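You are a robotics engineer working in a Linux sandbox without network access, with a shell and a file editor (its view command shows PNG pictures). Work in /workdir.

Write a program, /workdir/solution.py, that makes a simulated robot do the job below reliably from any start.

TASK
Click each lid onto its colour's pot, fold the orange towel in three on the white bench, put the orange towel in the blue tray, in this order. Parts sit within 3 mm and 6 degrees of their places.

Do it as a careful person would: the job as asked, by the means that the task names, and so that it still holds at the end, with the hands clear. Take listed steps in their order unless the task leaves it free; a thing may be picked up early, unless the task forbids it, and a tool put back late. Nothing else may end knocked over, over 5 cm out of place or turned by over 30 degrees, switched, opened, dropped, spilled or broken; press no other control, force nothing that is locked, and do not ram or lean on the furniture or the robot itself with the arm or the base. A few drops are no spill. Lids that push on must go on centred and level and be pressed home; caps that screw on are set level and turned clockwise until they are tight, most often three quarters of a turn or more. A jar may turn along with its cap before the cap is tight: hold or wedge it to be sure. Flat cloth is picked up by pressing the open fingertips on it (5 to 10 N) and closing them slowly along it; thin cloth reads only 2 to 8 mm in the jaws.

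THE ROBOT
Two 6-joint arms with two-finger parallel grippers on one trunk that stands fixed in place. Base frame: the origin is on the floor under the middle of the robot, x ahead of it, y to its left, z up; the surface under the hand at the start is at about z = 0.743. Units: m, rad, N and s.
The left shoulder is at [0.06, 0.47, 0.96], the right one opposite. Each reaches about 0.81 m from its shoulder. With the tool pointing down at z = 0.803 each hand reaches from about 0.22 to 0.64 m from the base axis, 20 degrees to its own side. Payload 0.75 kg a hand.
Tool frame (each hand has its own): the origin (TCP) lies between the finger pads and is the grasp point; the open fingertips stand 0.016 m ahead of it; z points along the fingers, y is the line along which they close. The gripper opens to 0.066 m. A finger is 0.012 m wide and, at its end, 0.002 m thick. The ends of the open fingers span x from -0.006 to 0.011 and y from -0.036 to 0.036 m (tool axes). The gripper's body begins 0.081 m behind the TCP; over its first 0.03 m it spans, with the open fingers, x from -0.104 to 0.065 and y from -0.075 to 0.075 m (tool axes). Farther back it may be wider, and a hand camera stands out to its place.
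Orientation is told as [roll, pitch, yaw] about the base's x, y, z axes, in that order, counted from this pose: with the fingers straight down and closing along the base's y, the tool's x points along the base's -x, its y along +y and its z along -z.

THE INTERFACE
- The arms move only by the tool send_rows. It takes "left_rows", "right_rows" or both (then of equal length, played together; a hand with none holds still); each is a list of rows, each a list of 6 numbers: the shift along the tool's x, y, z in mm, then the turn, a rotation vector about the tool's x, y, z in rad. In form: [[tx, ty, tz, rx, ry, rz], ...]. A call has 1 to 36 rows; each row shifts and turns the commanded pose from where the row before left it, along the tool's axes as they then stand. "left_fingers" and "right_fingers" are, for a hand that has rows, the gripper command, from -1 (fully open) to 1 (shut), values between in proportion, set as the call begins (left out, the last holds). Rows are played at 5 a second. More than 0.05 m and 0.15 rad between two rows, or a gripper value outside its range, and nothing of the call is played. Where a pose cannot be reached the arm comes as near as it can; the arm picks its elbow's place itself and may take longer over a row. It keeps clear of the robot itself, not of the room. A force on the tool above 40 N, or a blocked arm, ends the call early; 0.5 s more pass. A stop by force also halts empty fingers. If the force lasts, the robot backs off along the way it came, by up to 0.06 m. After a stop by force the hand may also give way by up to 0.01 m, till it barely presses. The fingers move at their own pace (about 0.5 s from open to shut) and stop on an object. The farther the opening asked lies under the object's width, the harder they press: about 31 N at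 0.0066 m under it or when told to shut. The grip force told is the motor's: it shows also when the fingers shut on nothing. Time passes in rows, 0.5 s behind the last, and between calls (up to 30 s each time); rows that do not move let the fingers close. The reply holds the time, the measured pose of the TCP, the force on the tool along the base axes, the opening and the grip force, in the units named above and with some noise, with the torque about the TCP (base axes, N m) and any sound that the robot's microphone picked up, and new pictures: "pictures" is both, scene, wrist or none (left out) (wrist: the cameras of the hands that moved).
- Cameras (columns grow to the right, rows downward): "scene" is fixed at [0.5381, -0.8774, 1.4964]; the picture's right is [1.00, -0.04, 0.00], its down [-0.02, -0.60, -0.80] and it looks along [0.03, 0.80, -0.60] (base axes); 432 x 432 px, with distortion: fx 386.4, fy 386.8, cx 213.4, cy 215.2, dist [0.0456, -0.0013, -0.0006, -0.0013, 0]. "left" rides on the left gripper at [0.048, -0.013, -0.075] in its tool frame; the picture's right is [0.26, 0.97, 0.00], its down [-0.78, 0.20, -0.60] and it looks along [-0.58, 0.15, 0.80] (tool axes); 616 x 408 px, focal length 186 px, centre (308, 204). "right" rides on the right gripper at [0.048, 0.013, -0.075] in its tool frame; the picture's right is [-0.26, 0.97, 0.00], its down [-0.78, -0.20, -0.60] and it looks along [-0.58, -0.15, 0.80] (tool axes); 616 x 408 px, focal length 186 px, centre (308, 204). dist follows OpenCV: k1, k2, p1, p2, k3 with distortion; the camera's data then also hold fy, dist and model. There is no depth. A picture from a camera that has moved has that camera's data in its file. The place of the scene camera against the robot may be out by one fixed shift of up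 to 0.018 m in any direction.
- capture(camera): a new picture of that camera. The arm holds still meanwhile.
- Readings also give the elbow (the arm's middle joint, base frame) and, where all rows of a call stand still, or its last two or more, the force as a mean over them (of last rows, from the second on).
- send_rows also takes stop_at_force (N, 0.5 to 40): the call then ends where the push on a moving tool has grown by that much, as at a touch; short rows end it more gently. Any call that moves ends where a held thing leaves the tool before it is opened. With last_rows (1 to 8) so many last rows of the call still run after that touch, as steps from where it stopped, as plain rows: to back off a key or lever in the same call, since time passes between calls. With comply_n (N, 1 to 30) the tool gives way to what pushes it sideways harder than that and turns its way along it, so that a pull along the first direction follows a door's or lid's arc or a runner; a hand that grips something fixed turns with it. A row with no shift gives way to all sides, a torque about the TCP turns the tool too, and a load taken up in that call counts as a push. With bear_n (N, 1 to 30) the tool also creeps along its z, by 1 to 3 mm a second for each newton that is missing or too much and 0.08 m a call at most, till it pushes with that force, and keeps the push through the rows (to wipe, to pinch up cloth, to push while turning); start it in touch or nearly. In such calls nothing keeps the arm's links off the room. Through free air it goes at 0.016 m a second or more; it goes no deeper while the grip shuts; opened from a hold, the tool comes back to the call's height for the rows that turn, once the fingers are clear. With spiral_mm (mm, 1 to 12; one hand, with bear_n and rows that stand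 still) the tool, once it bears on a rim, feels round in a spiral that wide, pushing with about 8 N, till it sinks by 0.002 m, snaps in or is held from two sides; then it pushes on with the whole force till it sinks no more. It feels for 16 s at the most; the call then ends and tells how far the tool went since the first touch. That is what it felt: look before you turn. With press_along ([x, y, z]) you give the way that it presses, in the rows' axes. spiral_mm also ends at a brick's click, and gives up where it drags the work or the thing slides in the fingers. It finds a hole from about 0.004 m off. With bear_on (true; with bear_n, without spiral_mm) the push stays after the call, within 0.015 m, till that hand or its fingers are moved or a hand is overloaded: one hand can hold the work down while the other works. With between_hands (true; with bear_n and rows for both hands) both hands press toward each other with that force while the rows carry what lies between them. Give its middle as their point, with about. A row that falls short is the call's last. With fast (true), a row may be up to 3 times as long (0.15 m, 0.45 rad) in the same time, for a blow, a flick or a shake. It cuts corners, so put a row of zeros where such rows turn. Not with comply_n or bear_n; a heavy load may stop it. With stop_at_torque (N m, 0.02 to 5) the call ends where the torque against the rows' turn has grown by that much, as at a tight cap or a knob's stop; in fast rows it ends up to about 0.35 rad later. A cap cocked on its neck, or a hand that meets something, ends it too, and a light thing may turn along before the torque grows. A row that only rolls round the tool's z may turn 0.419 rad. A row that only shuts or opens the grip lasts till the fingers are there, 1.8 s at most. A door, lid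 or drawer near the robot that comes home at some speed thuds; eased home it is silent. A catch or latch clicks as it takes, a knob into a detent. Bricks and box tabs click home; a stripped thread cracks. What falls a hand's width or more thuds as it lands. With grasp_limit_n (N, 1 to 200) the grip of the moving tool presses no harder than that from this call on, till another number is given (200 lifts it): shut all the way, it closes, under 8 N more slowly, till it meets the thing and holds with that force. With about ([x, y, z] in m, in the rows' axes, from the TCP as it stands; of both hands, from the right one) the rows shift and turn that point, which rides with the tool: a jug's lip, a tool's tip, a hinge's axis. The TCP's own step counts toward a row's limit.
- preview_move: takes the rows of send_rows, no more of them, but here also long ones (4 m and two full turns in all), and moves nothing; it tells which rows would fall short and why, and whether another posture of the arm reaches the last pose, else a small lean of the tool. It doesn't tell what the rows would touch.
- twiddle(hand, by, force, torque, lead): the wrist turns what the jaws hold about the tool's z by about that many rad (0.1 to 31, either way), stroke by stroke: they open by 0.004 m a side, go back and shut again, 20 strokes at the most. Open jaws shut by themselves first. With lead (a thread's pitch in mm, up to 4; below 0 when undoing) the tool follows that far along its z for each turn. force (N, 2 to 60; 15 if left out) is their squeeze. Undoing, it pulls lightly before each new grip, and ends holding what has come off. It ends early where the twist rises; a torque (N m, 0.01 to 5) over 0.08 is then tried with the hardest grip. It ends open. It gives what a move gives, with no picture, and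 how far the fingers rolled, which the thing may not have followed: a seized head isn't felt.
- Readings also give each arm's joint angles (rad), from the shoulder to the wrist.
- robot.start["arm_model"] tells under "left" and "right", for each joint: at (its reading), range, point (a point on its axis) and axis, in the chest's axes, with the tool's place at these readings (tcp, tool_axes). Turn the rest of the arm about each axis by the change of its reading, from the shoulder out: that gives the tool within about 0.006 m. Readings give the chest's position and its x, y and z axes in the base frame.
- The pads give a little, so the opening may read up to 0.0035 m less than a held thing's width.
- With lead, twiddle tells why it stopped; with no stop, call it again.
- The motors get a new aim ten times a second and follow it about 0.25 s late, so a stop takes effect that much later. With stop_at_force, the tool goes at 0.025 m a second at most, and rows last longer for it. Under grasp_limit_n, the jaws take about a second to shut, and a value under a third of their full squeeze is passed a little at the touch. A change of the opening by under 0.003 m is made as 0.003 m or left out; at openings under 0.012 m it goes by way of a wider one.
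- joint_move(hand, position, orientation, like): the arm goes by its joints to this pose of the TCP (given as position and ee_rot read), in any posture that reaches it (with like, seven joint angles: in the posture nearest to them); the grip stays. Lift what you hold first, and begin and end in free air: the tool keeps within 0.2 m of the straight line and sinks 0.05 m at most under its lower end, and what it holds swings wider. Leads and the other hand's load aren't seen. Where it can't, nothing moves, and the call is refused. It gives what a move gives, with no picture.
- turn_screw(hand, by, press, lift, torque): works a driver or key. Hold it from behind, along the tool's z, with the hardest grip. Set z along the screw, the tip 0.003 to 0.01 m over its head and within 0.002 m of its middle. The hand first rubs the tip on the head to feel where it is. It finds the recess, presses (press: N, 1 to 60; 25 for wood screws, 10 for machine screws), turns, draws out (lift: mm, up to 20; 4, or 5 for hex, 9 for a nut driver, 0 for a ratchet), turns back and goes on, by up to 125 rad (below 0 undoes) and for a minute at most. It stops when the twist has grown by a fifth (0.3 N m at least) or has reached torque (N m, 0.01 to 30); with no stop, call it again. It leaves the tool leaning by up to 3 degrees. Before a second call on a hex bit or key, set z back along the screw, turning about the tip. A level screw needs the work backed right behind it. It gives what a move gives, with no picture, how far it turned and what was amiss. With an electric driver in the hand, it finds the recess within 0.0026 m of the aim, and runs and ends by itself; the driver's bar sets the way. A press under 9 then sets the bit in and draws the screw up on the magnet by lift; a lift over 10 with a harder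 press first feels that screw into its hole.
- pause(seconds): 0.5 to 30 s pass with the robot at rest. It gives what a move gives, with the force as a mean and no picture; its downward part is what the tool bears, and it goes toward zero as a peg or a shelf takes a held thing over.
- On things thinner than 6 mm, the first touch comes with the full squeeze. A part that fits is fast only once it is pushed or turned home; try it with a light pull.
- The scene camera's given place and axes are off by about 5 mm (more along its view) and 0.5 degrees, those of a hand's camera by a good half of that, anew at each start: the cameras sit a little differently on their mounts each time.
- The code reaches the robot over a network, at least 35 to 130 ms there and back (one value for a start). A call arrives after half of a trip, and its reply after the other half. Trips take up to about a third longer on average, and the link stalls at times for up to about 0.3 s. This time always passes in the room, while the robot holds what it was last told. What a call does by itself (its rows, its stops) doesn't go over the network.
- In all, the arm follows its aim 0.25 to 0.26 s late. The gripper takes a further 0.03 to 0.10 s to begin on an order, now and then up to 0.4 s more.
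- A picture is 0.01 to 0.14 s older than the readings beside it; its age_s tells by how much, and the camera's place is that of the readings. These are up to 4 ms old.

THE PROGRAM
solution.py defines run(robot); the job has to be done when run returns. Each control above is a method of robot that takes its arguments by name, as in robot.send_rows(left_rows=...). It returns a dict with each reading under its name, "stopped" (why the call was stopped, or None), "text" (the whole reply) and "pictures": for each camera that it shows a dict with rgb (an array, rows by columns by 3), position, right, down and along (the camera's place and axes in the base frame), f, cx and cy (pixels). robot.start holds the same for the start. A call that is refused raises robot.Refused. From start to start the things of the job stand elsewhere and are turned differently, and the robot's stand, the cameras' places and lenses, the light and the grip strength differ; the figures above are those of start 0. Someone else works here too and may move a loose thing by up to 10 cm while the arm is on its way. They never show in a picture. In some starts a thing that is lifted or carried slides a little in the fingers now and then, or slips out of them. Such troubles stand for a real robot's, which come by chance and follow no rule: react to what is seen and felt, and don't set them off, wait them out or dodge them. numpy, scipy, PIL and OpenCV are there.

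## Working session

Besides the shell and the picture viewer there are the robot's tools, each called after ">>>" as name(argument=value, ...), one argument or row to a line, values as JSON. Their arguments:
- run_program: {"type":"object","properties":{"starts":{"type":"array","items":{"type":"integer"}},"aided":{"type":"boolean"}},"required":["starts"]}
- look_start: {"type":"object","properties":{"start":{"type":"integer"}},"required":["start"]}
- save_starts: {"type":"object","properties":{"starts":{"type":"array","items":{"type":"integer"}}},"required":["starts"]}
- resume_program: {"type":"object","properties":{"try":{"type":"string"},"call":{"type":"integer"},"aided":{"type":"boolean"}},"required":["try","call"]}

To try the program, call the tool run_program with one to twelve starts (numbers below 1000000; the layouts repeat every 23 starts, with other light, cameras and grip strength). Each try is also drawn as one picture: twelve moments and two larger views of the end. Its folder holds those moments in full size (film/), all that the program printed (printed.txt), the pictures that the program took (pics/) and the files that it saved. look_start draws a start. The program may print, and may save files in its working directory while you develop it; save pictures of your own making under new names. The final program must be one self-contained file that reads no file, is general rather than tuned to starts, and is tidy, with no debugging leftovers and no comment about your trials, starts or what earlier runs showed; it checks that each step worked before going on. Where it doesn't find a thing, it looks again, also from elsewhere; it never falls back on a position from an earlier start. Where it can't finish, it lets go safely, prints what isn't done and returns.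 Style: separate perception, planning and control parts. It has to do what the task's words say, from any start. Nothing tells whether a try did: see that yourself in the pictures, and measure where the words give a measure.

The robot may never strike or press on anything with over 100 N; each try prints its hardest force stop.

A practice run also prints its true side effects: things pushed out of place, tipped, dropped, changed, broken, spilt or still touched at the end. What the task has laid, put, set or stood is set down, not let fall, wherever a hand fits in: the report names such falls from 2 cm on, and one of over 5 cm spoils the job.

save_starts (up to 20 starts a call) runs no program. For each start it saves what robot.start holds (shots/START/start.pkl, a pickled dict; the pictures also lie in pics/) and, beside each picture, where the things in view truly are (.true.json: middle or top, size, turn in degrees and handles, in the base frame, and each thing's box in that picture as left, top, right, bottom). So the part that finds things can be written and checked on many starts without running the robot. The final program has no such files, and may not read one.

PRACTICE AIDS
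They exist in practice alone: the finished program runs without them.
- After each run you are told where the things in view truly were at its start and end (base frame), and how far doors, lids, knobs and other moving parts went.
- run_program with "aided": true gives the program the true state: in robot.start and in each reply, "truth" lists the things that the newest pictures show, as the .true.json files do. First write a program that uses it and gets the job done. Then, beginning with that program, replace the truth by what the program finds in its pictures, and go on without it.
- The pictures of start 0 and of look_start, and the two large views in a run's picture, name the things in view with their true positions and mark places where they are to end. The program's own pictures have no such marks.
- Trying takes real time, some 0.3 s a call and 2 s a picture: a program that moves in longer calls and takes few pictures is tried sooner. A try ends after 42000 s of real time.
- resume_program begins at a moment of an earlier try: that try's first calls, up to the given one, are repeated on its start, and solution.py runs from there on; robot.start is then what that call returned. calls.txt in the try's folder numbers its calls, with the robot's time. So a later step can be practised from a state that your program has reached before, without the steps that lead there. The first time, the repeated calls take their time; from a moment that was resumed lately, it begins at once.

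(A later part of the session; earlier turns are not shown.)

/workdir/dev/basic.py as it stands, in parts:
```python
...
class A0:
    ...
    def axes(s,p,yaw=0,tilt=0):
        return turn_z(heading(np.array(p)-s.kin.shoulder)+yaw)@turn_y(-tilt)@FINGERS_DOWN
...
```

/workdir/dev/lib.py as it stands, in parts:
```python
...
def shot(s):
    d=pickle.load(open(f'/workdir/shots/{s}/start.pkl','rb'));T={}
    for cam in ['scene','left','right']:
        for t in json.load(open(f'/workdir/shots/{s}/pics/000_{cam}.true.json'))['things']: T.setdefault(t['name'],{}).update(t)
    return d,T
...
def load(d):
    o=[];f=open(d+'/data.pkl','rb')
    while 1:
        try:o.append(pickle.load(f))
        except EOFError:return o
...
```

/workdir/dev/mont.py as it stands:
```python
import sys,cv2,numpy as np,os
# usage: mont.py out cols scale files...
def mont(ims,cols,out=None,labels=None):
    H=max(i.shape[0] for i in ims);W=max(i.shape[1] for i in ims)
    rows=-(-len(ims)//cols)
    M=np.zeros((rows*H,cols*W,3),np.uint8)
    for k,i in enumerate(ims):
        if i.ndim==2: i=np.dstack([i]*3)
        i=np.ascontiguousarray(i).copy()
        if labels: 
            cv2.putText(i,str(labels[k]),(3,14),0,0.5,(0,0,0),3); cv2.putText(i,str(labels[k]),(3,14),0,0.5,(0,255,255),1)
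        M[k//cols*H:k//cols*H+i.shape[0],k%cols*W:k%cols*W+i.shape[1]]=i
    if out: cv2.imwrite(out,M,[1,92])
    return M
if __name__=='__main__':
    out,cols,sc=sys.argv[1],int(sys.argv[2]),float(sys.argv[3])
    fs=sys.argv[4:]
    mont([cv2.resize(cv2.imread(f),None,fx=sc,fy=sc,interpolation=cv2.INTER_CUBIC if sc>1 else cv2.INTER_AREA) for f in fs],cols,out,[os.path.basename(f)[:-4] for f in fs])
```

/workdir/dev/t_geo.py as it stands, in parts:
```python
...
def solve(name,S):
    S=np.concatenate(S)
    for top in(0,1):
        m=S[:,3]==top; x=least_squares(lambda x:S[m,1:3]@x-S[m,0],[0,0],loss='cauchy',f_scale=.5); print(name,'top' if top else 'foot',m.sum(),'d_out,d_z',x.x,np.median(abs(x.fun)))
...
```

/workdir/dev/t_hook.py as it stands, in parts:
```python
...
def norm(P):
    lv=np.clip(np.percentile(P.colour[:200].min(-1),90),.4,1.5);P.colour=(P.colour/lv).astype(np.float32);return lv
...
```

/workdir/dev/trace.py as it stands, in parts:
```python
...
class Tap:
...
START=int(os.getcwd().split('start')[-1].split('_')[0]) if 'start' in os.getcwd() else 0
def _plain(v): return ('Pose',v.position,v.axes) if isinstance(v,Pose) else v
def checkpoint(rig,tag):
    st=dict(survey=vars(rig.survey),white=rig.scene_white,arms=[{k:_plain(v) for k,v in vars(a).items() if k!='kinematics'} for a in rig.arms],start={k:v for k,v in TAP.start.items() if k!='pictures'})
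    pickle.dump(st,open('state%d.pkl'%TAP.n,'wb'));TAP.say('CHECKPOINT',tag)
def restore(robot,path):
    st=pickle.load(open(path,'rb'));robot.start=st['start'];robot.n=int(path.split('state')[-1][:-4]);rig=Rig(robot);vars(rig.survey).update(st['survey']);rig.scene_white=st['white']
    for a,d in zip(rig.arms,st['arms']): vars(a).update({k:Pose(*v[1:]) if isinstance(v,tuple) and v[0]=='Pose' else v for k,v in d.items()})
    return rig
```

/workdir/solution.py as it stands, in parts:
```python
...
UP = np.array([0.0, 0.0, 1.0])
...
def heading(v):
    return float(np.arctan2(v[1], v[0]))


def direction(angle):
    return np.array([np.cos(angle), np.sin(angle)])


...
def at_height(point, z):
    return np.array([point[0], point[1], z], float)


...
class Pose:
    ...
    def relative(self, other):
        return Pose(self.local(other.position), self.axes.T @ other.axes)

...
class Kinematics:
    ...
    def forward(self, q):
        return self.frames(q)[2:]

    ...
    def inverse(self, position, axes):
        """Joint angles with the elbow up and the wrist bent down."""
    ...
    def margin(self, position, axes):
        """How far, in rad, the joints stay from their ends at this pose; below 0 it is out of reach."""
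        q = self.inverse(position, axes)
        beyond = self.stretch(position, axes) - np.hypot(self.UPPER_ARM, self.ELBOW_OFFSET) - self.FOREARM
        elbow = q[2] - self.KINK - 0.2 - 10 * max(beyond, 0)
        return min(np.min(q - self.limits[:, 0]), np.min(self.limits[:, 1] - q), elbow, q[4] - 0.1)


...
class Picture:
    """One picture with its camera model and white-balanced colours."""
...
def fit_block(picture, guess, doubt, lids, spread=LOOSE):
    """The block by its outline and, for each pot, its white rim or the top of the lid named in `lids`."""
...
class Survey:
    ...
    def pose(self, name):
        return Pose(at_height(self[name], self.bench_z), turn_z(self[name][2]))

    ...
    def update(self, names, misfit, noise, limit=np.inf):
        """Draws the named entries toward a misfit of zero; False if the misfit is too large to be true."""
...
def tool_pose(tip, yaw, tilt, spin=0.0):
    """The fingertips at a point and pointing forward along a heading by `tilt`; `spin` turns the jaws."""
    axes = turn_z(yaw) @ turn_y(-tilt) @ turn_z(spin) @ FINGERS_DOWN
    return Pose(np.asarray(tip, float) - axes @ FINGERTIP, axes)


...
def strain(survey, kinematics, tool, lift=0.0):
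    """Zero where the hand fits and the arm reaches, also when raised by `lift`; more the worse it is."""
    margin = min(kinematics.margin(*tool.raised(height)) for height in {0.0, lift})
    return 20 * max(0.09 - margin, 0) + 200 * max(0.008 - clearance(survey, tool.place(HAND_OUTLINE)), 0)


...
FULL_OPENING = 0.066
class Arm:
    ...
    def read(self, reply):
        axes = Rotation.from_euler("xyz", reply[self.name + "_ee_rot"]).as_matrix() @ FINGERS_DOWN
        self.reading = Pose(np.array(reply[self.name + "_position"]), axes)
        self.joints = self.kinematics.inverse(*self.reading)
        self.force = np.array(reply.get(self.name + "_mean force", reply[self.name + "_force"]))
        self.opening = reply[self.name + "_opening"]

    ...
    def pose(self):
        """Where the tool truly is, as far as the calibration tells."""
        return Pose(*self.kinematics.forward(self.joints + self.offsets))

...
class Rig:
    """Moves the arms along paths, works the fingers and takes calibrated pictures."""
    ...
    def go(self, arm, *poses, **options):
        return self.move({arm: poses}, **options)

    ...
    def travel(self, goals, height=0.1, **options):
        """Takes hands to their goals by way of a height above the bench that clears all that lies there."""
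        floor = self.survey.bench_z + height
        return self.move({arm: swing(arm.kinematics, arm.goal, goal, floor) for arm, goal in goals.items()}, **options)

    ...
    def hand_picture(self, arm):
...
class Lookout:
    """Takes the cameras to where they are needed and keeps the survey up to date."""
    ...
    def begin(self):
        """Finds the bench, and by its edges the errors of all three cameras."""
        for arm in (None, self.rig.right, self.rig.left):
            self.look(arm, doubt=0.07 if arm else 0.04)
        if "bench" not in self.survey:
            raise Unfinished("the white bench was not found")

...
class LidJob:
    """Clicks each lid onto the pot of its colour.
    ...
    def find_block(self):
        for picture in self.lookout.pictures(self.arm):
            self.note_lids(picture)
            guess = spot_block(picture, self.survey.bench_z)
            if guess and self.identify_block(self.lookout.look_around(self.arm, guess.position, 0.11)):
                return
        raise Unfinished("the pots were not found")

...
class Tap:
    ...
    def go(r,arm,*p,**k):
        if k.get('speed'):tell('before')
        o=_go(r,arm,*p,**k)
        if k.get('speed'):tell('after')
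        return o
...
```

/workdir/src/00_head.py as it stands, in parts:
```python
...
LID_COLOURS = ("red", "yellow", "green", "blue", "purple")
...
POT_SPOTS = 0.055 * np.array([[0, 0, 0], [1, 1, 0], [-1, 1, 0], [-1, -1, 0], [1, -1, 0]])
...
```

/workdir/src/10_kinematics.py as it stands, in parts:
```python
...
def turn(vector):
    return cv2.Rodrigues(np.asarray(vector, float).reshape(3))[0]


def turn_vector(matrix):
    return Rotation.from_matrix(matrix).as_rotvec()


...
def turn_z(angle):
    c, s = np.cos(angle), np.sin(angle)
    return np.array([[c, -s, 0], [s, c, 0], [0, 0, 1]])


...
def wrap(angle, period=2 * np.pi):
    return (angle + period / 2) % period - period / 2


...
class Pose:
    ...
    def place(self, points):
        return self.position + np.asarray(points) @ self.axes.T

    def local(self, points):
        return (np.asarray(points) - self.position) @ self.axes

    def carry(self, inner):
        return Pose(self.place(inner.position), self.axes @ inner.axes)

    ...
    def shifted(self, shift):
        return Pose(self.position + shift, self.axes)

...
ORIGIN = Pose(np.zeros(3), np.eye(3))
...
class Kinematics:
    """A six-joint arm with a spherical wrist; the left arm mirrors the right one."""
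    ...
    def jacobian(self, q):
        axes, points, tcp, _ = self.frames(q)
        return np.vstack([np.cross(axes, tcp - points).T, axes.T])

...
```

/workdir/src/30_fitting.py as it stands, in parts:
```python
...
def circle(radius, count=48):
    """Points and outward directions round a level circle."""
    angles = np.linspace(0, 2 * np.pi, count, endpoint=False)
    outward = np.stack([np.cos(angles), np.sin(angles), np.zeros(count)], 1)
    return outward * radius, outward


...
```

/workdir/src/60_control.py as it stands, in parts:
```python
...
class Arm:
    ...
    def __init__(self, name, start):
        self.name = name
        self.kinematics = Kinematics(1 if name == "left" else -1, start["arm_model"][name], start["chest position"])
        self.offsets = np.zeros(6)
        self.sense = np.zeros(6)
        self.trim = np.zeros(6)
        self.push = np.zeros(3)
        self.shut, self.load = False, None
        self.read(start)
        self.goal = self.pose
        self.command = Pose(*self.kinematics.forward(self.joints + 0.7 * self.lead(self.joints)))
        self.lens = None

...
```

```bash
cd /workdir; python - <<'E'
import re
s=open('dev/trace.py').read()
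s=s.replace("def _plain(v): return ('Pose',v.position,v.axes) if isinstance(v,Pose) else v",
"""def _plain(v):
    if isinstance(v,Picture): return ('Picture',{k:x for k,x in vars(v).items() if k!='mounting'})
    return ('Pose',v.position,v.axes) if isinstance(v,Pose) else v
def _rich(v):
    if isinstance(v,tuple) and v[0]=='Pose': return Pose(*v[1:])
    if isinstance(v,tuple) and v[0]=='Picture':
        p=Picture.__new__(Picture);vars(p).update(v[1]);return p
    return v""")
s=s.replace("{k:Pose(*v[1:]) if isinstance(v,tuple) and v[0]=='Pose' else v for k,v in d.items()}","{k:_rich(v) for k,v in d.items()}")
open('dev/trace.py','w').write(s)
E
cat > dev/exp9.py <<'E'
def run(robot):
    robot=Tap(robot); rig=Rig(robot); lo=Lookout(rig); lo.begin(); j=LidJob(lo); j.find_block(); a=rig.left;S=rig.survey;K=a.kinematics
    Rig.hand_picture=_hp
    B=S.pose('block');out=[]
    def meas(tag):
        F=a.force.copy();Tq=robot.last['left_torque'];P=rig.hand_picture(a);f=fit_block(P,B,.012,{})
        b=robot.T('paint pot block')
        if f: out.append(dict(tag=tag,q=a.joints.copy(),cmd=K.inverse(*a.command),off=a.offsets.copy(),rel=tuple(a.pose.relative(f)),cov=f.covariance,sup=f.support,true=(b['centre'],b['yaw']),F=F,Tq=Tq))
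    o=heading(B.position-K.shoulder)
    T=tool_pose(B.position+UP*.15+at_height(direction(o)*.03,0),o,.25)
    rig.travel({a:T},opening=FULL_OPENING);meas('home');q0=K.inverse(*T)
    for k in range(6):
        for d in [1,2,3,4,5,4,3,2,1,0,-1,-2,-1,0,1,2,3]:
            q=q0.copy();q[k]+=d*(.006 if k<3 else .012)
            rig.go(a,Pose(*K.forward(q)),free=False);meas(k)
        rig.go(a,T)
    rng=np.random.default_rng(1);n=0
    while n<40:
        t=tool_pose(B.position+[*rng.uniform(-.08,.12,2),rng.uniform(.09,.2)],o+rng.uniform(-.5,.5),rng.uniform(0,.7))
        if K.margin(*t)>0 and strain(S,K,t)<2: rig.travel({a:t});meas('rand');n+=1
    pickle.dump(out,open('out.pkl','wb'))
E
cat src/*.py dev/trace.py dev/exp9.py > solution.py
```

```text
(no output)
```

>>> run_program(
  starts=[5,15,2],
  aided=true,
)

```text
start 5: the program ran to its end; ended at 214 s after 298 calls; force stops 0; side effects: none; picture: runs/015_start5/film.png
truly, at the start (base frame, m): paint pot block middle [0.616, 0.425, 0.771], turned 161.0 degrees; purple pot lid middle [0.556, 0.174, 0.752], turned 98.0 degrees; green pot lid middle [0.42, 0.333, 0.752], turned 150.0 degrees; yellow pot lid middle [0.309, 0.142, 0.752], turned -116.0 degrees; red pot lid middle [0.433, 0.142, 0.752], turned 125.0 degrees; blue pot lid middle [0.399, 0.439, 0.752], turned 117.0 degrees; orange towel middle [0.412, -0.048, 0.763], its own corners [[0.332, 0.0, 0.745], [0.48, 0.038, 0.745], [0.513, -0.063, 0.745], [0.364, -0.192, 0.745]], 28% lying open; white bench top [0.57, 0.001, 0.744], turned -97.0 degrees; blue tray top [0.407, -0.352, 0.748], turned -97.0 degrees; blue tray middle [0.407, -0.352, 0.761], turned -97.0 degrees
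truly, at the end (base frame, m): paint pot block middle [0.616, 0.425, 0.771], turned 161.0 degrees; purple pot lid middle [0.556, 0.174, 0.752], turned 98.0 degrees; green pot lid middle [0.42, 0.333, 0.752], turned 150.0 degrees; yellow pot lid middle [0.309, 0.142, 0.752], turned -116.0 degrees; red pot lid middle [0.433, 0.142, 0.752], turned 125.0 degrees; blue pot lid middle [0.399, 0.439, 0.752], turned 117.0 degrees; orange towel middle [0.412, -0.048, 0.763], its own corners [[0.332, 0.0, 0.745], [0.48, 0.038, 0.745], [0.513, -0.063, 0.745], [0.364, -0.192, 0.745]], 28% lying open; white bench top [0.57, 0.001, 0.744], turned -97.0 degrees; blue tray top [0.407, -0.352, 0.748], turned -97.0 degrees; blue tray middle [0.407, -0.352, 0.761], turned -97.0 degrees

start 15: the program ran to its end; ended at 243 s after 298 calls; force stops 0; side effects: none; picture: runs/015_start15/film.png
truly, at the start (base frame, m): paint pot block middle [0.657, 0.445, 0.762], turned -88.0 degrees; purple pot lid middle [0.557, 0.283, 0.743], turned 43.0 degrees; green pot lid middle [0.521, 0.55, 0.743], turned -170.0 degrees; yellow pot lid middle [0.612, 0.194, 0.743], turned -163.0 degrees; red pot lid middle [0.412, 0.204, 0.743], turned 180.0 degrees; blue pot lid middle [0.369, 0.639, 0.743], turned -126.0 degrees; orange towel middle [0.471, 0.035, 0.754], its own corners [[0.375, 0.087, 0.748], [0.536, 0.104, 0.735], [0.551, 0.035, 0.735], [0.406, -0.088, 0.737]], 28% lying open; white bench top [0.592, 0.067, 0.735], turned -96.0 degrees; blue tray top [0.437, -0.29, 0.739], turned -96.0 degrees; blue tray middle [0.437, -0.29, 0.752], turned -96.0 degrees
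truly, at the end (base frame, m): paint pot block middle [0.657, 0.445, 0.762], turned -88.0 degrees; purple pot lid middle [0.557, 0.283, 0.743], turned 43.0 degrees; green pot lid middle [0.521, 0.55, 0.743], turned -170.0 degrees; yellow pot lid middle [0.612, 0.194, 0.743], turned -163.0 degrees; red pot lid middle [0.412, 0.204, 0.743], turned 180.0 degrees; blue pot lid middle [0.369, 0.639, 0.743], turned -126.0 degrees; orange towel middle [0.471, 0.035, 0.754], its own corners [[0.375, 0.087, 0.748], [0.536, 0.104, 0.735], [0.551, 0.035, 0.735], [0.406, -0.088, 0.737]], 28% lying open; white bench top [0.592, 0.067, 0.735], turned -96.0 degrees; blue tray top [0.437, -0.29, 0.739], turned -96.0 degrees; blue tray middle [0.437, -0.29, 0.752], turned -96.0 degrees

start 2: the program ran to its end; ended at 244 s after 298 calls; force stops 0; side effects: none; picture: runs/015_start2/film.png
truly, at the start (base frame, m): paint pot block middle [0.54, 0.273, 0.77], turned -91.0 degrees; purple pot lid middle [0.508, 0.126, 0.751], turned -103.0 degrees; green pot lid middle [0.362, 0.265, 0.751], turned 30.0 degrees; yellow pot lid middle [0.417, 0.475, 0.751], turned 159.0 degrees; red pot lid middle [0.33, 0.155, 0.751], turned 84.0 degrees; blue pot lid middle [0.35, 0.382, 0.751], turned 164.0 degrees; orange towel middle [0.487, -0.022, 0.76], its own corners [[0.399, 0.019, 0.744], [0.537, 0.068, 0.744], [0.558, 0.0, 0.744], [0.423, -0.143, 0.745]], 27% lying open; white bench top [0.572, 0.022, 0.743], turned -94.0 degrees; blue tray top [0.426, -0.339, 0.747], turned -94.0 degrees; blue tray middle [0.426, -0.339, 0.761], turned -94.0 degrees
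truly, at the end (base frame, m): paint pot block middle [0.54, 0.273, 0.77], turned -91.0 degrees; purple pot lid middle [0.508, 0.126, 0.751], turned -103.0 degrees; green pot lid middle [0.362, 0.265, 0.751], turned 30.0 degrees; yellow pot lid middle [0.417, 0.475, 0.751], turned 159.0 degrees; red pot lid middle [0.33, 0.155, 0.751], turned 84.0 degrees; blue pot lid middle [0.35, 0.382, 0.751], turned 164.0 degrees; orange towel middle [0.487, -0.022, 0.76], its own corners [[0.399, 0.019, 0.744], [0.537, 0.068, 0.744], [0.558, 0.0, 0.744], [0.423, -0.143, 0.745]], 27% lying open; white bench top [0.572, 0.022, 0.743], turned -94.0 degrees; blue tray top [0.426, -0.339, 0.747], turned -94.0 degrees; blue tray middle [0.426, -0.339, 0.761], turned -94.0 degrees
```

```bash
cd /workdir/dev; cat plot.py; cat > t_play.py <<'E'
from lib import *
ims=[]
for s in (5,15,2):
    O=pickle.load(open(f'../runs/015_start{s}/out.pkl','rb'));d,T=shot(s);K=Kinematics(1,d['arm_model']['left'],d['chest position'])
    B=Pose(np.array(O[0]['true'][0])-UP*.027,turn_z(np.radians(O[0]['true'][1])))
    for o in O:
        rel=Pose(*o['rel']);est=Pose(*K.forward(o['q']+o['off'])).carry(rel)
        k=round(wrap(heading(est.axes[:,0])-heading(B.axes[:,0]))/(np.pi/2));Bk=Pose(B.position,B.axes@turn_z(k*np.pi/2))
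        tool=Bk.carry(rel.relative(ORIGIN));o['e']=wrap(K.inverse(*tool)-o['q']);o['be']=(B.position-est.position)@turn_z(heading(B.position-K.shoulder))
    print(s,len(O),'off',O[0]['off']*1000)
    for tag in list(range(6))+['rand']:
        X=[o for o in O if o['tag']==tag];im=np.full((260,260,3),255,np.uint8)
        cv2.putText(im,f'{s} j{tag}',(3,12),0,.45,(0,0,0))
        m=np.mean([o['be'] for o in O],0)
        for g in range(-10,11,2): cv2.line(im,(0,130-g*12),(260,130-g*12),(225,)*3)
        for c,col in enumerate([(0,0,255),(0,160,0),(255,0,0)]):
            if tag=='rand':
                for o in X: cv2.circle(im,(int(o['q'][1]*200),int(130-(o['be']-m)[c]*12000)),2,col,-1)
            else:
                q=np.array([o['q'][tag] for o in X]);p=np.c_[130+(q-q.mean())*(4000 if tag<3 else 2400),[130-(o['be']-m)[c]*12000 for o in X]].astype(np.int32)
                cv2.polylines(im,[p],False,col,1,cv2.LINE_AA);cv2.circle(im,tuple(p[0].tolist()),4,col,1)
                for x in p: cv2.circle(im,tuple(x.tolist()),2,col,-1)
        ims.append(im)
        if tag==0 and s!=2:
            for o in X: print('  q %.1f cmd-q %.1f'%(o['q'][0]*1000,(o['cmd']-o['q'])[0]*1000),o['be']*1000,o['F'])
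    pickle.dump(O,open(f'../runs/015_start{s}/out2.pkl','wb'))
cv2.imwrite('../view/a.png',np.vstack([np.hstack(ims[i*7:i*7+7]) for i in range(3)]))
E
python t_play.py
```

```text
import cv2,numpy as np
def plot(series,w=300,h=200):
    im=np.full((h,w,3),255,np.uint8);lo=min(np.min(s) for s in series);hi=max(np.max(s) for s in series)
    for s,c in zip(series,[(0,0,255),(255,0,0),(0,150,0),(0,0,0)]):
        p=np.c_[np.linspace(5,w-5,len(s)),h-5-(np.array(s)-lo)/(hi-lo+1e-12)*(h-25)].astype(np.int32);cv2.polylines(im,[p],False,c,1,cv2.LINE_AA)
        for q in p: cv2.circle(im,tuple(q.tolist()),2,c,-1)
    cv2.putText(im,'%.1f..%.1f'%(lo,hi),(100,12),0,.45,(0,0,0));return im
5 142 off [-19.743   7.346  -4.899  56.997  48.278 -45.814]
  q 111.7 cmd-q 4.8 [8.129 2.096 3.077] [11.3 -0.3 -0.2]
  q 119.7 cmd-q 2.7 [8.34  2.126 3.091] [ 8.3 -0.8 -0.8]
  q 124.6 cmd-q 3.9 [8.712 2.067 2.962] [ 5.5  0.1 -1.5]
  q 130.4 cmd-q 4.1 [8.283 2.218 3.041] [13.7 -1.8 -0.4]
  q 135.0 cmd-q 5.4 [8.256 2.35  3.202] [ 9.1 -1.1 -1.6]
  q 129.6 cmd-q -1.2 [8.564 2.164 2.994] [ 1.3 -0.9 -3.7]
  q 123.7 cmd-q -1.2 [8.345 2.162 2.988] [ 3.2 -0.4 -1.9]
  q 118.3 cmd-q -1.9 [8.526 2.208 2.873] [ 2.8 -0.8 -2.5]
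  q 112.4 cmd-q -1.9 [8.344 2.173 2.82 ] [ 1.9 -1.2 -2.5]
  q 106.4 cmd-q -1.9 [8.325 2.077 2.786] [ 3.4 -1.4 -1.8]
  q 98.4 cmd-q 0.1 [8.403 2.355 2.758] [ 1.8 -0.6 -3.7]
  q 94.0 cmd-q -1.5 [8.293 2.174 3.089] [ 2.2 -0.6 -3. ]
  q 100.5 cmd-q 4.0 [8.348 2.127 2.908] [ 3.5  0.3 -2.5]
  q 104.8 cmd-q 5.7 [8.256 2.246 3.153] [-1.7  0.5 -2.6]
  q 110.7 cmd-q 5.7 [8.173 2.332 2.899] [ 7.   0.1 -0.5]
  q 117.2 cmd-q 5.2 [8.367 2.007 2.863] [ 3.4 -0.8 -1.5]
  q 123.3 cmd-q 5.1 [8.324 2.342 3.302] [-1.3  0.9 -2.8]
15 142 off [  3.325  -6.059   0.157  -9.86  -26.3    45.886]
  q 44.5 cmd-q 3.0 [-6.204 -0.249 -1.657] [-9.9  0.4 -0.2]
  q 49.0 cmd-q 4.5 [-6.307 -0.488 -1.876] [-13.8   1.   -1.2]
  q 54.3 cmd-q 5.2 [-6.395 -0.755 -2.041] [-9.1  0.8  0.1]
  q 60.4 cmd-q 5.1 [-6.458 -0.615 -1.998] [-6.3  1.1  1.2]
  q 69.0 cmd-q 2.5 [-6.049 -1.461 -2.053] [-13.7   1.3  -0.9]
  q 57.8 cmd-q 1.7 [-6.034 -1.224 -1.807] [-1.   0.1  1.3]
  q 53.4 cmd-q 0.1 [-6.251 -0.465 -1.987] [ 6.5 -0.3  1.2]
  q 47.2 cmd-q 0.3 [-6.235 -1.178 -1.876] [-2.3  0.4 -0.5]
  q 40.4 cmd-q 1.1 [-5.958 -1.017 -1.789] [-0.4  0.1  1. ]
  q 34.5 cmd-q 1.0 [-5.407 -2.347 -1.868] [-13.2   0.1  -1.7]
  q 29.2 cmd-q 0.3 [-6.127 -0.746 -1.786] [ 9.3 -0.2  0.8]
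  q 24.8 cmd-q -1.3 [-6.299 -1.108 -1.679] [-0.5 -0.5 -0.2]
  q 32.8 cmd-q 2.7 [-5.959 -1.885 -1.717] [-11.4  -0.1  -1.6]
  q 36.8 cmd-q 4.7 [-5.909 -1.643 -1.794] [-1.   0.8  0.2]
  q 42.1 cmd-q 5.4 [-5.894 -1.511 -1.877] [-1.9  0.   0.9]
  q 48.1 cmd-q 5.4 [-5.438 -2.859 -1.722] [-11.7   0.6  -1.1]
  q 51.6 cmd-q 7.9 [-5.78  -2.442 -1.848] [-8.8  0.4 -0.6]
2 143 off [ 18.001   0.201   0.743 -61.291  -7.047 -10.593]
```

View /workdir/view/a.png

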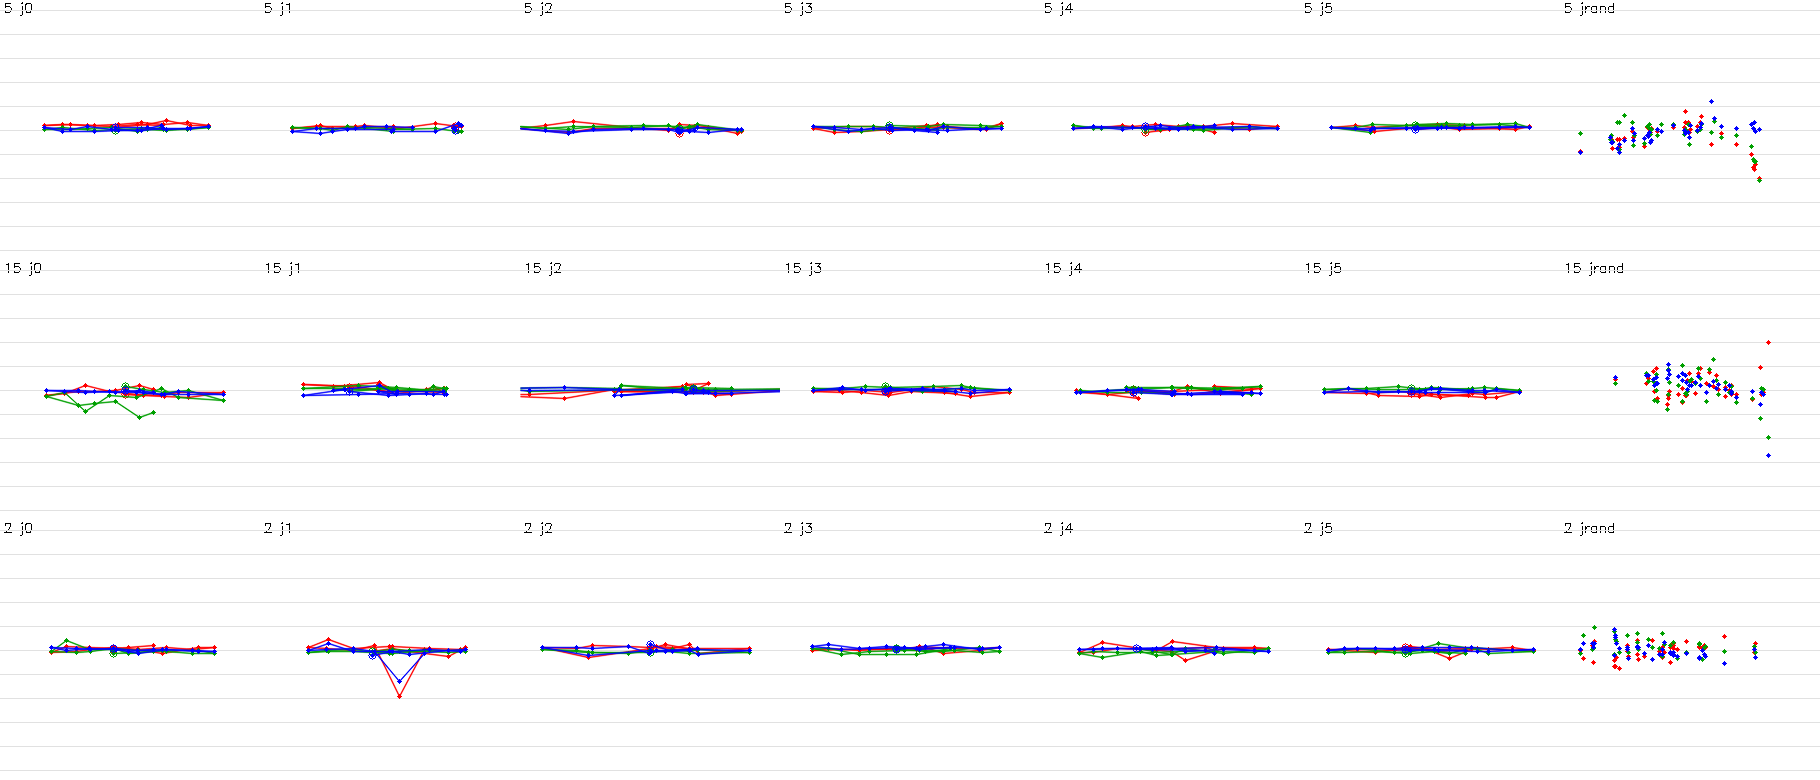

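```bash
cd /workdir/dev; cat > t.py <<'E'
from lib import *
for s in (5,15,2):
    O=pickle.load(open(f'../runs/015_start{s}/out2.pkl','rb'));d,T=shot(s);K=Kinematics(1,d['arm_model']['left'],d['chest position'])
    if s==5:print(K.limits)
    m=np.mean([o['be'] for o in O],0);print('==',s,O[0]['q'])
    for o in sorted([o for o in O if o['tag'] in ('rand',1)],key=lambda o:-o['q'][1])[:16]:
        print(o['tag'],o['q'].round(3)[:5],((o['cmd']-o['q'])*1000).round()[:3],((o['be']-m)*1000).round(1),(o['e']*1000).round(),o['F'],o['sup'].sum())
E
python t.py
```

```text
[[-3.054  3.054]
 [-1.815  1.222]
 [ 0.035  3.107]
 [-3.054  3.054]
 [-1.833  2.199]
 [-3.054  3.054]]
== 5 [ 0.106  0.698  1.062 -0.061  1.1    0.046]
rand [ 0.235  1.     0.493 -0.102  1.487] [  3. -21.  17.] [-4.  -4.2  0.1] [ -21.   94. -187.   68.  149.  -69.] [-14.5   3.4  -1.1] 184
rand [0.144 0.976 0.553 0.023 1.398] [  6. -19.  10.] [-2.9 -2.6 -0.1] [ -21.   85. -166.   64.  137.  -57.] [-14.7   1.6  -1.2] 99
rand [-0.021  0.973  0.63  -0.078  1.355] [  4. -18.   8.] [-3.3 -2.7  0.7] [ -20.  110. -215.   65.  169.  -63.] [-14.5   0.2  -0.9] 94
rand [ 0.044  0.969  0.604 -0.098  1.341] [ -1. -11.  -5.] [-3.1 -2.5  0.1] [ -21.   90. -175.   65.  143.  -65.] [-12.2  -0.3  -0.4] 107
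rand [ 0.072  0.957  0.644 -0.114  1.294] [  4. -14.  -5.] [-2.  -1.4  0.4] [ -23.   88. -172.   66.  141.  -68.] [-13.7   1.4  -0.7] 118
rand [ 0.094  0.883  0.657 -0.01   1.285] [  8. -14.   0.] [-1.2 -0.5  0.1] [ -25.   83. -160.   65.  133.  -59.] [-14.    1.6  -2.3] 82
rand [-0.047  0.806  0.899 -0.053  1.385] [  1. -13.  -4.] [-0.3 -0.7  0.3] [ -20.   64. -122.   57.  115.  -56.] [-12.2  -0.2  -1.1] 174
rand [ 0.275  0.77   0.916 -0.178  1.248] [  5. -44.  11.] [0.9 0.7 0.9] [ -32.   55. -108.   69.  107.  -73.] [10.2 -3.3 -0.6] 202
rand [ 0.051  0.756  0.811 -0.113  1.174] [ -3.  -9. -13.] [-1.2 -0.2  2.4] [ -32.   88. -172.   79.  146.  -73.] [-12.8   0.8  -2. ] 57
rand [ 0.265  0.707  1.174 -0.222  0.834] [ 6. -8. -1.] [1.1 0.5 0.5] [-30.  37. -72.  76.  86. -81.] [-9.2  2.9  0.3] 158
rand [ 0.183  0.704  1.079 -0.01   1.139] [  8. -45.  13.] [0.6 0.  0.2] [-29.  43. -81.  67.  93. -64.] [12.5 -0.9 -0.5] 148
1 [ 0.104  0.699  1.078 -0.057  1.089] [  2. -16.  -3.] [ 0.3 -0.1  0.4] [-27.  44. -83.  67.  93. -66.] [ 2.5 -0.8  1.2] 149
1 [ 0.104  0.698  1.079 -0.057  1.089] [ 2. -9. -5.] [ 0.3 -0.1  0.5] [-27.  45. -85.  66.  94. -65.] [-3.8  0.7  0.7] 149
1 [ 0.104  0.698  1.082 -0.057  1.091] [  2. -32.  -7.] [ 0.3 -0.  -0. ] [-27.  45. -84.  67.  93. -66.] [-0.2  0.6 -2.8] 149
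1 [ 0.104  0.698  1.08  -0.057  1.093] [  2. -26.  -5.] [ 0.3 -0.1  0.2] [-27.  45. -84.  67.  93. -66.] [-3.6  0.8 -0.8] 147
1 [ 0.104  0.697  1.08  -0.057  1.089] [  2. -20.  -5.] [ 0.2 -0.   0.1] [-28.  48. -90.  68.  98. -67.] [-0.9  0.   1.2] 148
== 15 [ 0.039  1.     0.5    0.012  1.419 -0.046]
rand [-0.119  1.045  0.59  -0.053  1.353] [ -9.  12. -46.] [ 4.  -3.9 -5.5] [-17.   4.  22.  51. -56.   3.] [-0.8 -0.4  2. ] 51
rand [0.034 1.019 0.483 0.07  1.527] [ -5.  -6. -20.] [-0.2  0.  -0.4] [   2.  -79.  149.   -6. -107.   38.] [-2.  -0.4  1.2] 149
1 [ 0.045  1.007  0.543 -0.     1.408] [ -3.   3. -34.] [-0.4  0.1 -0.4] [   3.  -72.  134.   -7. -100.   44.] [-9.5  0.8 -0.7] 127
1 [ 0.044  1.007  0.534 -0.     1.42 ] [ -3.  -2. -24.] [ 0.1 -0.1 -0.4] [   3.  -71.  133.   -7. -100.   44.] [-12.4   0.7  -0.7] 128
1 [0.045 1.006 0.556 0.001 1.406] [ -4. -25. -47.] [-0.2  0.1 -0.1] [  2. -64. 118.  -5. -90.  43.] [ 1.  -0.4 -4.1] 129
rand [0.112 1.005 0.544 0.049 1.458] [ -3. -38. -18.] [-0.4  0.1 -0.2] [  3. -68. 126.  -6. -94.  43.] [11.3 -0.7 -1.5] 153
1 [0.045 1.004 0.563 0.002 1.399] [ -3.  18. -54.] [ 0.3  0.3 -0.4] [  2. -66. 123.  -7. -96.  43.] [1.4 0.  2.5] 131
rand [-0.133  1.003  0.438  0.099  1.424] [ -6.  -1. -25.] [ 1.9 -2.3 -1.2] [   6.  -77.  148.   -7. -109.   38.] [-8.  -1.5  0.2] 101
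1 [0.044 1.002 0.561 0.002 1.401] [ -3.  14. -51.] [ 0.  -0.  -0.3] [  3. -64. 120.  -8. -92.  45.] [-4.   0.5  1.1] 131
1 [0.044 0.998 0.56  0.002 1.4  ] [ -3.  12. -51.] [-0.   0.1 -0.4] [  2. -65. 121.  -6. -93.  44.] [-8.4  0.   0. ] 131
1 [0.044 0.995 0.552 0.001 1.405] [ -3. -19. -43.] [-0.1 -0.1 -0.1] [  3. -65. 120.  -8. -91.  45.] [17.4 -0.6 -0.1] 131
1 [0.044 0.995 0.536 0.001 1.419] [ -3. -31. -27.] [-0.1  0.  -0.4] [  3. -71. 132.  -7. -99.  44.] [ 0.6  0.4 -3. ] 129
1 [0.045 0.994 0.547 0.    1.408] [ -3.   4. -38.] [-0.3  0.2 -0.3] [  2. -65. 122.  -7. -92.  43.] [-14.1   0.   -1.6] 128
1 [0.045 0.993 0.56  0.004 1.399] [ -3.  12. -50.] [-0.1  0.1 -0.4] [  3. -69. 128.  -7. -98.  44.] [-8.9  0.7 -0.9] 127
1 [0.044 0.99  0.533 0.001 1.421] [ -3. -33. -24.] [0.6 0.1 0.4] [  3. -66. 121.  -8. -92.  45.] [12.7 -0.1 -1.6] 129
1 [0.044 0.99  0.553 0.001 1.404] [ -3. -21. -43.] [ 0.5  0.2 -0.1] [  3. -66. 123.  -7. -95.  45.] [16.7 -0.9 -0.2] 127
== 2 [0.362 0.556 1.288 0.064 1.054 0.007]
rand [0.305 0.978 0.612 0.055 1.541] [ -2. -18.   5.] [ 0.5 -0.2 -0.6] [ 22.   1.   0. -55. -10. -17.] [-15.3   4.6  -1.6] 139
rand [0.238 0.973 0.571 0.057 1.578] [  4. -22.   9.] [-0.2  0.3  0. ] [ 27.   0.  -2. -64.  -6. -12.] [-15.    3.8  -2.5] 101
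rand [0.368 0.821 0.858 0.149 1.307] [  4. -21.   5.] [ 1.1 -0.1 -1.1] [ 23.  -3.   8. -57. -17. -16.] [-12.5   4.7  -1.4] 78
rand [0.29  0.727 1.063 0.013 1.156] [  2. -19.   6.] [ 0.2  0.3 -0.5] [ 25.   1.  -1. -63.  -8. -10.] [-9.3  3.5  0. ] 110
rand [0.266 0.722 1.078 0.03  1.171] [ -1. -15.  -4.] [ 0.3  0.2 -0.4] [ 26.   1.  -2. -63.  -7.  -9.] [-11.2   2.6  -0.9] 109
rand [ 0.515  0.713  1.031 -0.059  1.253] [  4. -16.   7.] [ 0.2 -0.8 -0. ] [ 21.   0.  -3. -52.  -6. -16.] [-4.2  2.5  0.4] 187
rand [0.317 0.7   0.999 0.112 1.182] [  3. -18.   4.] [ 0.3  0.4 -0.6] [ 25.  -2.   4. -62. -12. -11.] [-11.    4.7  -1.1] 95
rand [0.199 0.699 1.153 0.049 1.166] [ -3. -20.   7.] [ 0.2  0.5 -0.7] [ 26.   2.  -2. -66.  -6.  -6.] [-8.5  0.9 -0.8] 117
rand [0.431 0.632 1.205 0.107 1.136] [  4. -44.  14.] [ 0.7 -0.2 -0.3] [ 25.  -2.   4. -60. -13. -12.] [11.  -5.3 -0.8] 151
1 [0.364 0.59  1.292 0.063 1.054] [-1. -6. -8.] [ 0.2 -0.1  0. ] [ 24.   3.  -6. -60.  -2. -11.] [-3.4  1.5  1.5] 140
1 [0.363 0.588 1.289 0.062 1.059] [ -0. -40.  -5.] [ 0.1 -0.1 -0.2] [ 24.   2.  -4. -60.  -5. -13.] [ 1.5 -0.7 -4.7] 138
rand [0.454 0.587 1.358 0.101 0.98 ] [  6. -15.   2.] [ 0.  -0.7 -0.5] [ 24.   1.  -0. -58.  -8. -12.] [-8.2  4.  -0.3] 162
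1 [0.363 0.585 1.291 0.063 1.055] [-1. -7. -7.] [-0.5 -0.2 -0.1] [ 24.   3.  -6. -58.  -1. -14.] [-6.7  2.3 -0.6] 140
1 [0.363 0.581 1.289 0.062 1.056] [ -0. -38.  -5.] [ 0.2 -0.1  0. ] [ 25.   1.  -2. -61.  -6. -12.] [ 4.  -2.5 -3.1] 135
1 [0.363 0.579 1.287 0.062 1.054] [-1. -7. -3.] [ 0.  -0.1 -0.3] [ 24.   3.  -4. -60.  -4. -12.] [ 1.  -0.6  2.9] 133
1 [0.363 0.576 1.292 0.064 1.048] [-1. -3. -8.] [-0.1 -0.  -0.4] [ 24.   4.  -6. -59.  -2. -13.] [-2.7  0.6  1.2] 131
```

```bash
cd /workdir/dev; cat > t_model.py <<'E'
from lib import *
from scipy.optimize import least_squares
for s in (5,15,2):
    O=[o for o in pickle.load(open(f'../runs/015_start{s}/out2.pkl','rb')) if o['sup'].sum()>90];d,T=shot(s);K=Kinematics(1,d['arm_model']['left'],d['chest position'])
    O=[o for o in O if o['tag']=='rand']+O[:100:15]
    B=Pose(np.array(O[0]['true'][0])-UP*.027,turn_z(np.radians(O[0]['true'][1])))
    est=Pose(*K.forward(O[0]['q']+O[0]['off'])).carry(Pose(*O[0]['rel']))
    B=Pose(B.position,B.axes@turn_z(round(wrap(heading(est.axes[:,0])-heading(B.axes[:,0]))/(np.pi/2))*np.pi/2))
    FK=lambda q:Pose(*K.forward(q))
    M={'joints':(6,lambda x,q:FK(q+x)),
       'tool':(6,lambda x,q:FK(q).carry(Pose(x[:3],turn(x[3:])))),
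       'baserot+shift':(6,lambda x,q:Pose(FK(q).position+x[:3],turn(x[3:])@FK(q).axes)),
       'wristrot+shift':(6,lambda x,q:Pose(FK(q).position+x[:3],FK(q+np.r_[0,0,0,x[3:]]).axes)),
       'j+toolshift':(9,lambda x,q:FK(q+x[:6]).carry(Pose(x[6:],np.eye(3)))),
       'j+baseshift':(9,lambda x,q:FK(q+x[:6]).shifted(x[6:])),
       'j+both':(15,lambda x,q:FK(q+x[:6]).carry(Pose(x[6:9],turn(x[12:]))).shifted(x[9:12]))}
    print('==',s,len(O))
    for name,(n,f) in M.items():
        def res(x):
            r=[]
            for o in O:
                p=f(x[1:],o['q']).carry(Pose(*o['rel']));r.append(np.r_[(p.position-B.position)*1000,turn_vector(p.axes@(B.axes@turn_z(x[0])).T)*150])
            return np.array(r)
        x=least_squares(lambda x:np.r_[res(x).ravel(),x[0]*200,x[1:]*10],np.zeros(n+1),loss='soft_l1',f_scale=.5).x
        print('%15s'%name,np.abs(res(x)).mean(0).round(2),(x[1:]*1000).round())
E
python t_model.py
```

```text
== 5 39
         joints [1.83 1.   1.18 0.34 1.56 0.39] [-26.  23. -40.  65.  65. -62.]
           tool [1.78 5.74 1.53 3.18 1.61 2.79] [ 1.  3.  3. 33. 57.  4.]
  baserot+shift [1.58 4.61 1.22 1.87 0.81 2.25] [  1.   4.  -3. -38.  62.   2.]
 wristrot+shift [1.14 2.93 1.31 0.3  0.4  0.27] [  1.   4.  -3.  62.  58. -47.]
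    j+toolshift [1.   1.11 1.6  0.37 0.48 0.29] [-26.  30. -33.  65.  57. -60.  -5.  -0.  -5.]
    j+baseshift [0.81 0.58 0.34 0.41 0.36 0.25] [-16.   5.   2.  62.  50. -54.  11.   4.   4.]
         j+both [0.74 0.55 0.35 0.33 0.38 0.27] [-18.   3.   1.  60.  51. -27.  -0.   0.   0.  11.   2.   2.   3.   2.  27.]
== 15 37
         joints [1.55 0.88 1.11 0.45 0.67 0.29] [  3. -21.  30.  -9. -38.  55.]
           tool [0.48 2.94 1.06 1.78 0.51 0.78] [ -1.  -0.  -4.  -7. -32. -47.]
  baserot+shift [0.71 2.71 0.91 1.51 0.64 0.9 ] [ -1.  -0.   4.  -7. -34.  43.]
 wristrot+shift [0.45 1.5  0.86 0.38 0.49 0.25] [ -1.  -0.   4.  -9. -35.  51.]
    j+toolshift [0.49 0.85 1.16 0.44 0.52 0.26] [  3. -10.   7.  -9. -28.  54.   5.   1.  -1.]
    j+baseshift [0.38 0.38 0.38 0.4  0.45 0.22] [  7.   6.  -4.  -8. -36.  50.  -8.   3.   4.]
         j+both [0.27 0.35 0.39 0.42 0.4  0.16] [ 11.   4.  -2.  -4. -37.  25.   0.  -1.   1.  -8.   6.   4.  -6.   2. -25.]
== 2 40
         joints [0.38 0.39 0.35 0.59 0.4  0.21] [ 23.  -1.   2. -58. -10. -15.]
           tool [2.09 2.4  1.31 1.6  1.7  2.04] [ -1.  -3.   0. -40.  -7.  68.]
  baserot+shift [0.97 1.37 1.03 0.82 0.73 0.91] [  0.  -4.   0.  55. -27. -63.]
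 wristrot+shift [0.98 1.6  1.08 0.48 0.41 0.23] [ -0.  -3.   0. -59.  -7. -23.]
    j+toolshift [0.38 0.35 0.31 0.53 0.33 0.21] [ 24.   3.   0. -59. -10. -15.  -0.   0.  -2.]
    j+baseshift [0.36 0.37 0.3  0.51 0.33 0.21] [ 21.   4.   3. -58. -13. -15.  -0.  -1.   3.]
         j+both [0.32 0.29 0.31 0.42 0.32 0.18] [ 23.   2.   3. -56. -14.  -8.  -1.  -0.   0.  -1.   0.   1.  -4.   3.   8.]
```

```bash
cd /workdir/dev; python - <<'E'
s=open('t_model.py').read()
a=s.index("    M={");b=s.index("    print('==',s")
s=s[:a]+'''    O=[o for o in O if o['q'][2]>(.7 if s==5 else .5)]
    def comp(x,q,al=1):
        J=K.jacobian(q)[:3];return FK(q+np.r_[x[:3]-al*np.linalg.solve(J[:,:3],J[:,3:]@x[3:6]),x[3:6]])
    def split(x,q):
        return Pose(FK(q+np.r_[x[:3],0,0,0]).position,FK(q+x[:6]).axes)
    def split2(x,q):
        return Pose(FK(q+np.r_[x[:3],0,0,0]).position,comp(x,q).axes)
    def split3(x,q):
        return Pose(FK(q+np.r_[x[:3],x[6:8],0]).position,comp(x,q).axes)
    def two(x,q):
        return Pose(FK(q+x[6:]).position,FK(q+x[:6]).axes)
    def two9(x,q):
        return Pose(FK(q+np.r_[x[6:],0,0,0]).position,FK(q+x[:6]).axes)
    M={'j+baseshift':(9,lambda x,q:FK(q+x[:6]).shifted(x[6:])),'comp':(6,comp),'compa':(7,lambda x,q:comp(x,q,1+x[6])),'split':(6,split),'split2':(6,split2),'split3':(8,split3),'two':(12,two),'two9':(9,two9)}
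'''+s[b:]
open('t_model.py','w').write(s)
E
python t_model.py
```

```text
== 5 34
    j+baseshift [0.29 0.33 0.31 0.47 0.36 0.19] [-16.   1.   7.  60.  49. -52.  12.   4.   3.]
           comp [0.85 2.55 1.45 0.74 0.33 0.34] [-10.   9.  -4.  69.  91. -68.]
          compa [0.83 1.21 1.21 0.71 0.38 0.33] [ -19.   20.  -29.   70.   84.  -72. -447.]
          split [0.62 2.93 1.51 0.3  0.39 0.18] [ -8.   7.  -4.  63.  53. -49.]
         split2 [0.88 2.36 1.54 0.74 0.34 0.35] [ -9.   7.  -3.  69.  92. -66.]
         split3 [0.3  0.95 1.22 0.97 0.42 0.35] [-23.  16. -22.  71. 107. -79.  50.  26.]
            two [0.9  0.99 1.12 0.32 0.39 0.18] [-10.   1.   1.  62.  54. -50. -32.  17. -27.  82.  33.   0.]
           two9 [0.62 2.73 1.51 0.35 0.4  0.23] [-21.   0.   0.  66.  56. -59.  -8.   7.  -3.]
== 15 31
    j+baseshift [0.4  0.33 0.38 0.45 0.45 0.19] [  7.   6.  -3.  -8. -36.  50.  -8.   3.   4.]
           comp [0.8  1.59 0.96 0.49 0.83 0.18] [  1.  -9.   3. -10. -47.  54.]
          compa [0.48 1.21 0.92 0.48 0.7  0.24] [   2.  -16.   18.  -11.  -47.   56. -391.]
          split [0.46 1.8  0.98 0.47 0.52 0.25] [  1. -10.   5. -10. -29.  53.]
         split2 [0.77 1.61 0.98 0.49 0.83 0.19] [  1.  -9.   4. -10. -47.  54.]
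         split3 [0.57 1.04 0.92 0.54 0.91 0.27] [  3. -17.  20. -10. -59.  56.  -9. -23.]
            two [0.67 1.12 0.88 0.47 0.43 0.17] [-11.   3.   3.  -7. -38.  46.   8. -17.  20. -24. -21.   0.]
           two9 [0.48 1.65 0.98 0.46 0.46 0.27] [ -1.   4.   4.  -9. -42.  52.   1. -10.   4.]
== 2 40
    j+baseshift [0.36 0.37 0.3  0.51 0.33 0.21] [ 21.   4.   3. -58. -13. -15.  -0.  -1.   3.]
           comp [1.05 1.17 1.05 0.62 0.36 0.33] [  6.   3.  -5. -65.  -6.  -2.]
          compa [0.34 0.38 0.35 0.49 0.43 0.23] [  22.   -1.    2.  -61.  -10.  -11. -839.]
          split [1.09 1.53 1.02 0.49 0.42 0.26] [  6.   2.  -4. -59.  -6. -24.]
         split2 [1.04 1.18 1.02 0.62 0.36 0.33] [  6.   3.  -5. -65.  -5.  -2.]
         split3 [0.42 0.5  0.37 0.65 0.34 0.29] [ 21.  -2.   4. -66. -11.   6. -48. -14.]
            two [0.3  0.34 0.37 0.45 0.33 0.2 ] [ 18.   3.   3. -59. -13. -18.  23.  -2.   3. -57. -13.   0.]
           two9 [0.86 0.99 1.03 0.52 0.41 0.35] [ 32.   5.   5. -64. -16.  -2.   6.   3.  -5.]
```

```bash
cd /workdir/dev; cat > t.py <<'E'
from lib import *
for s in range(23):
    d,T=shot(s);K=Kinematics(1,d['arm_model']['left'],d['chest position']);b=T['paint pot block']
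    B=Pose(np.array(b['centre'])-UP*.027,turn_z(np.radians(b['yaw'])));R=B.place(POT_SPOTS)
    r=np.linalg.norm((R-K.shoulder)[:,:2],axis=1)
    L=[np.linalg.norm((np.array(T[c+' pot lid']['centre'])-K.shoulder)[:2]) for c in LID_COLOURS if c+' pot lid' in T]
    be=T['white bench'];BE=Pose(np.array(be.get('top',be.get('centre'))),turn_z(np.radians(be['yaw']+90)))
    print(s,'pots',np.sort(r)[[0,2,3,4]].round(2),'lids',np.sort(L)[[0,-1]].round(2),'block on bench',BE.local(B.position)[:2].round(2),'bench',BE.position[:2].round(2),be['yaw']+90,'towel',BE.local(T['orange towel']['centre'])[:2].round(2))
E
python t.py
```

```text
0 pots [0.47 0.54 0.58 0.6 ] lids [0.27 0.43] block on bench [0.03 0.37] bench [0.57 0.16] 1.0 towel [-0.17 -0.08]
1 pots [0.45 0.52 0.55 0.6 ] lids [0.27 0.5 ] block on bench [-0.    0.42] bench [0.6  0.08] 2.0 towel [-0.1  -0.04]
2 pots [0.45 0.52 0.55 0.59] lids [0.3  0.56] block on bench [-0.05  0.25] bench [0.57 0.02] -4.0 towel [-0.08 -0.05]
3 pots [0.53 0.59 0.64 0.65] lids [0.3  0.46] block on bench [0.07 0.33] bench [0.57 0.06] -1.0 towel [-0.1   0.03]
4 pots [0.62 0.69 0.72 0.76] lids [0.41 0.58] block on bench [0.12 0.36] bench [0.6  0.03] -4.0 towel [-0.07 -0.04]
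5 pots [0.49 0.56 0.6  0.63] lids [0.34 0.58] block on bench [-0.01  0.43] bench [0.57 0.  ] -7.0 towel [-0.15 -0.07]
6 pots [0.5  0.57 0.6  0.65] lids [0.32 0.53] block on bench [-0.02  0.3 ] bench [0.6  0.02] -6.0 towel [-0.14 -0.04]Traceback (most recent call last):
  File "/workdir/dev/t.py", line 7, in <module>
    be=T['white bench'];BE=Pose(np.array(be.get('top',be.get('centre'))),turn_z(np.radians(be['yaw']+90)))
       ~^^^^^^^^^^^^^^^
KeyError: 'white bench'
```

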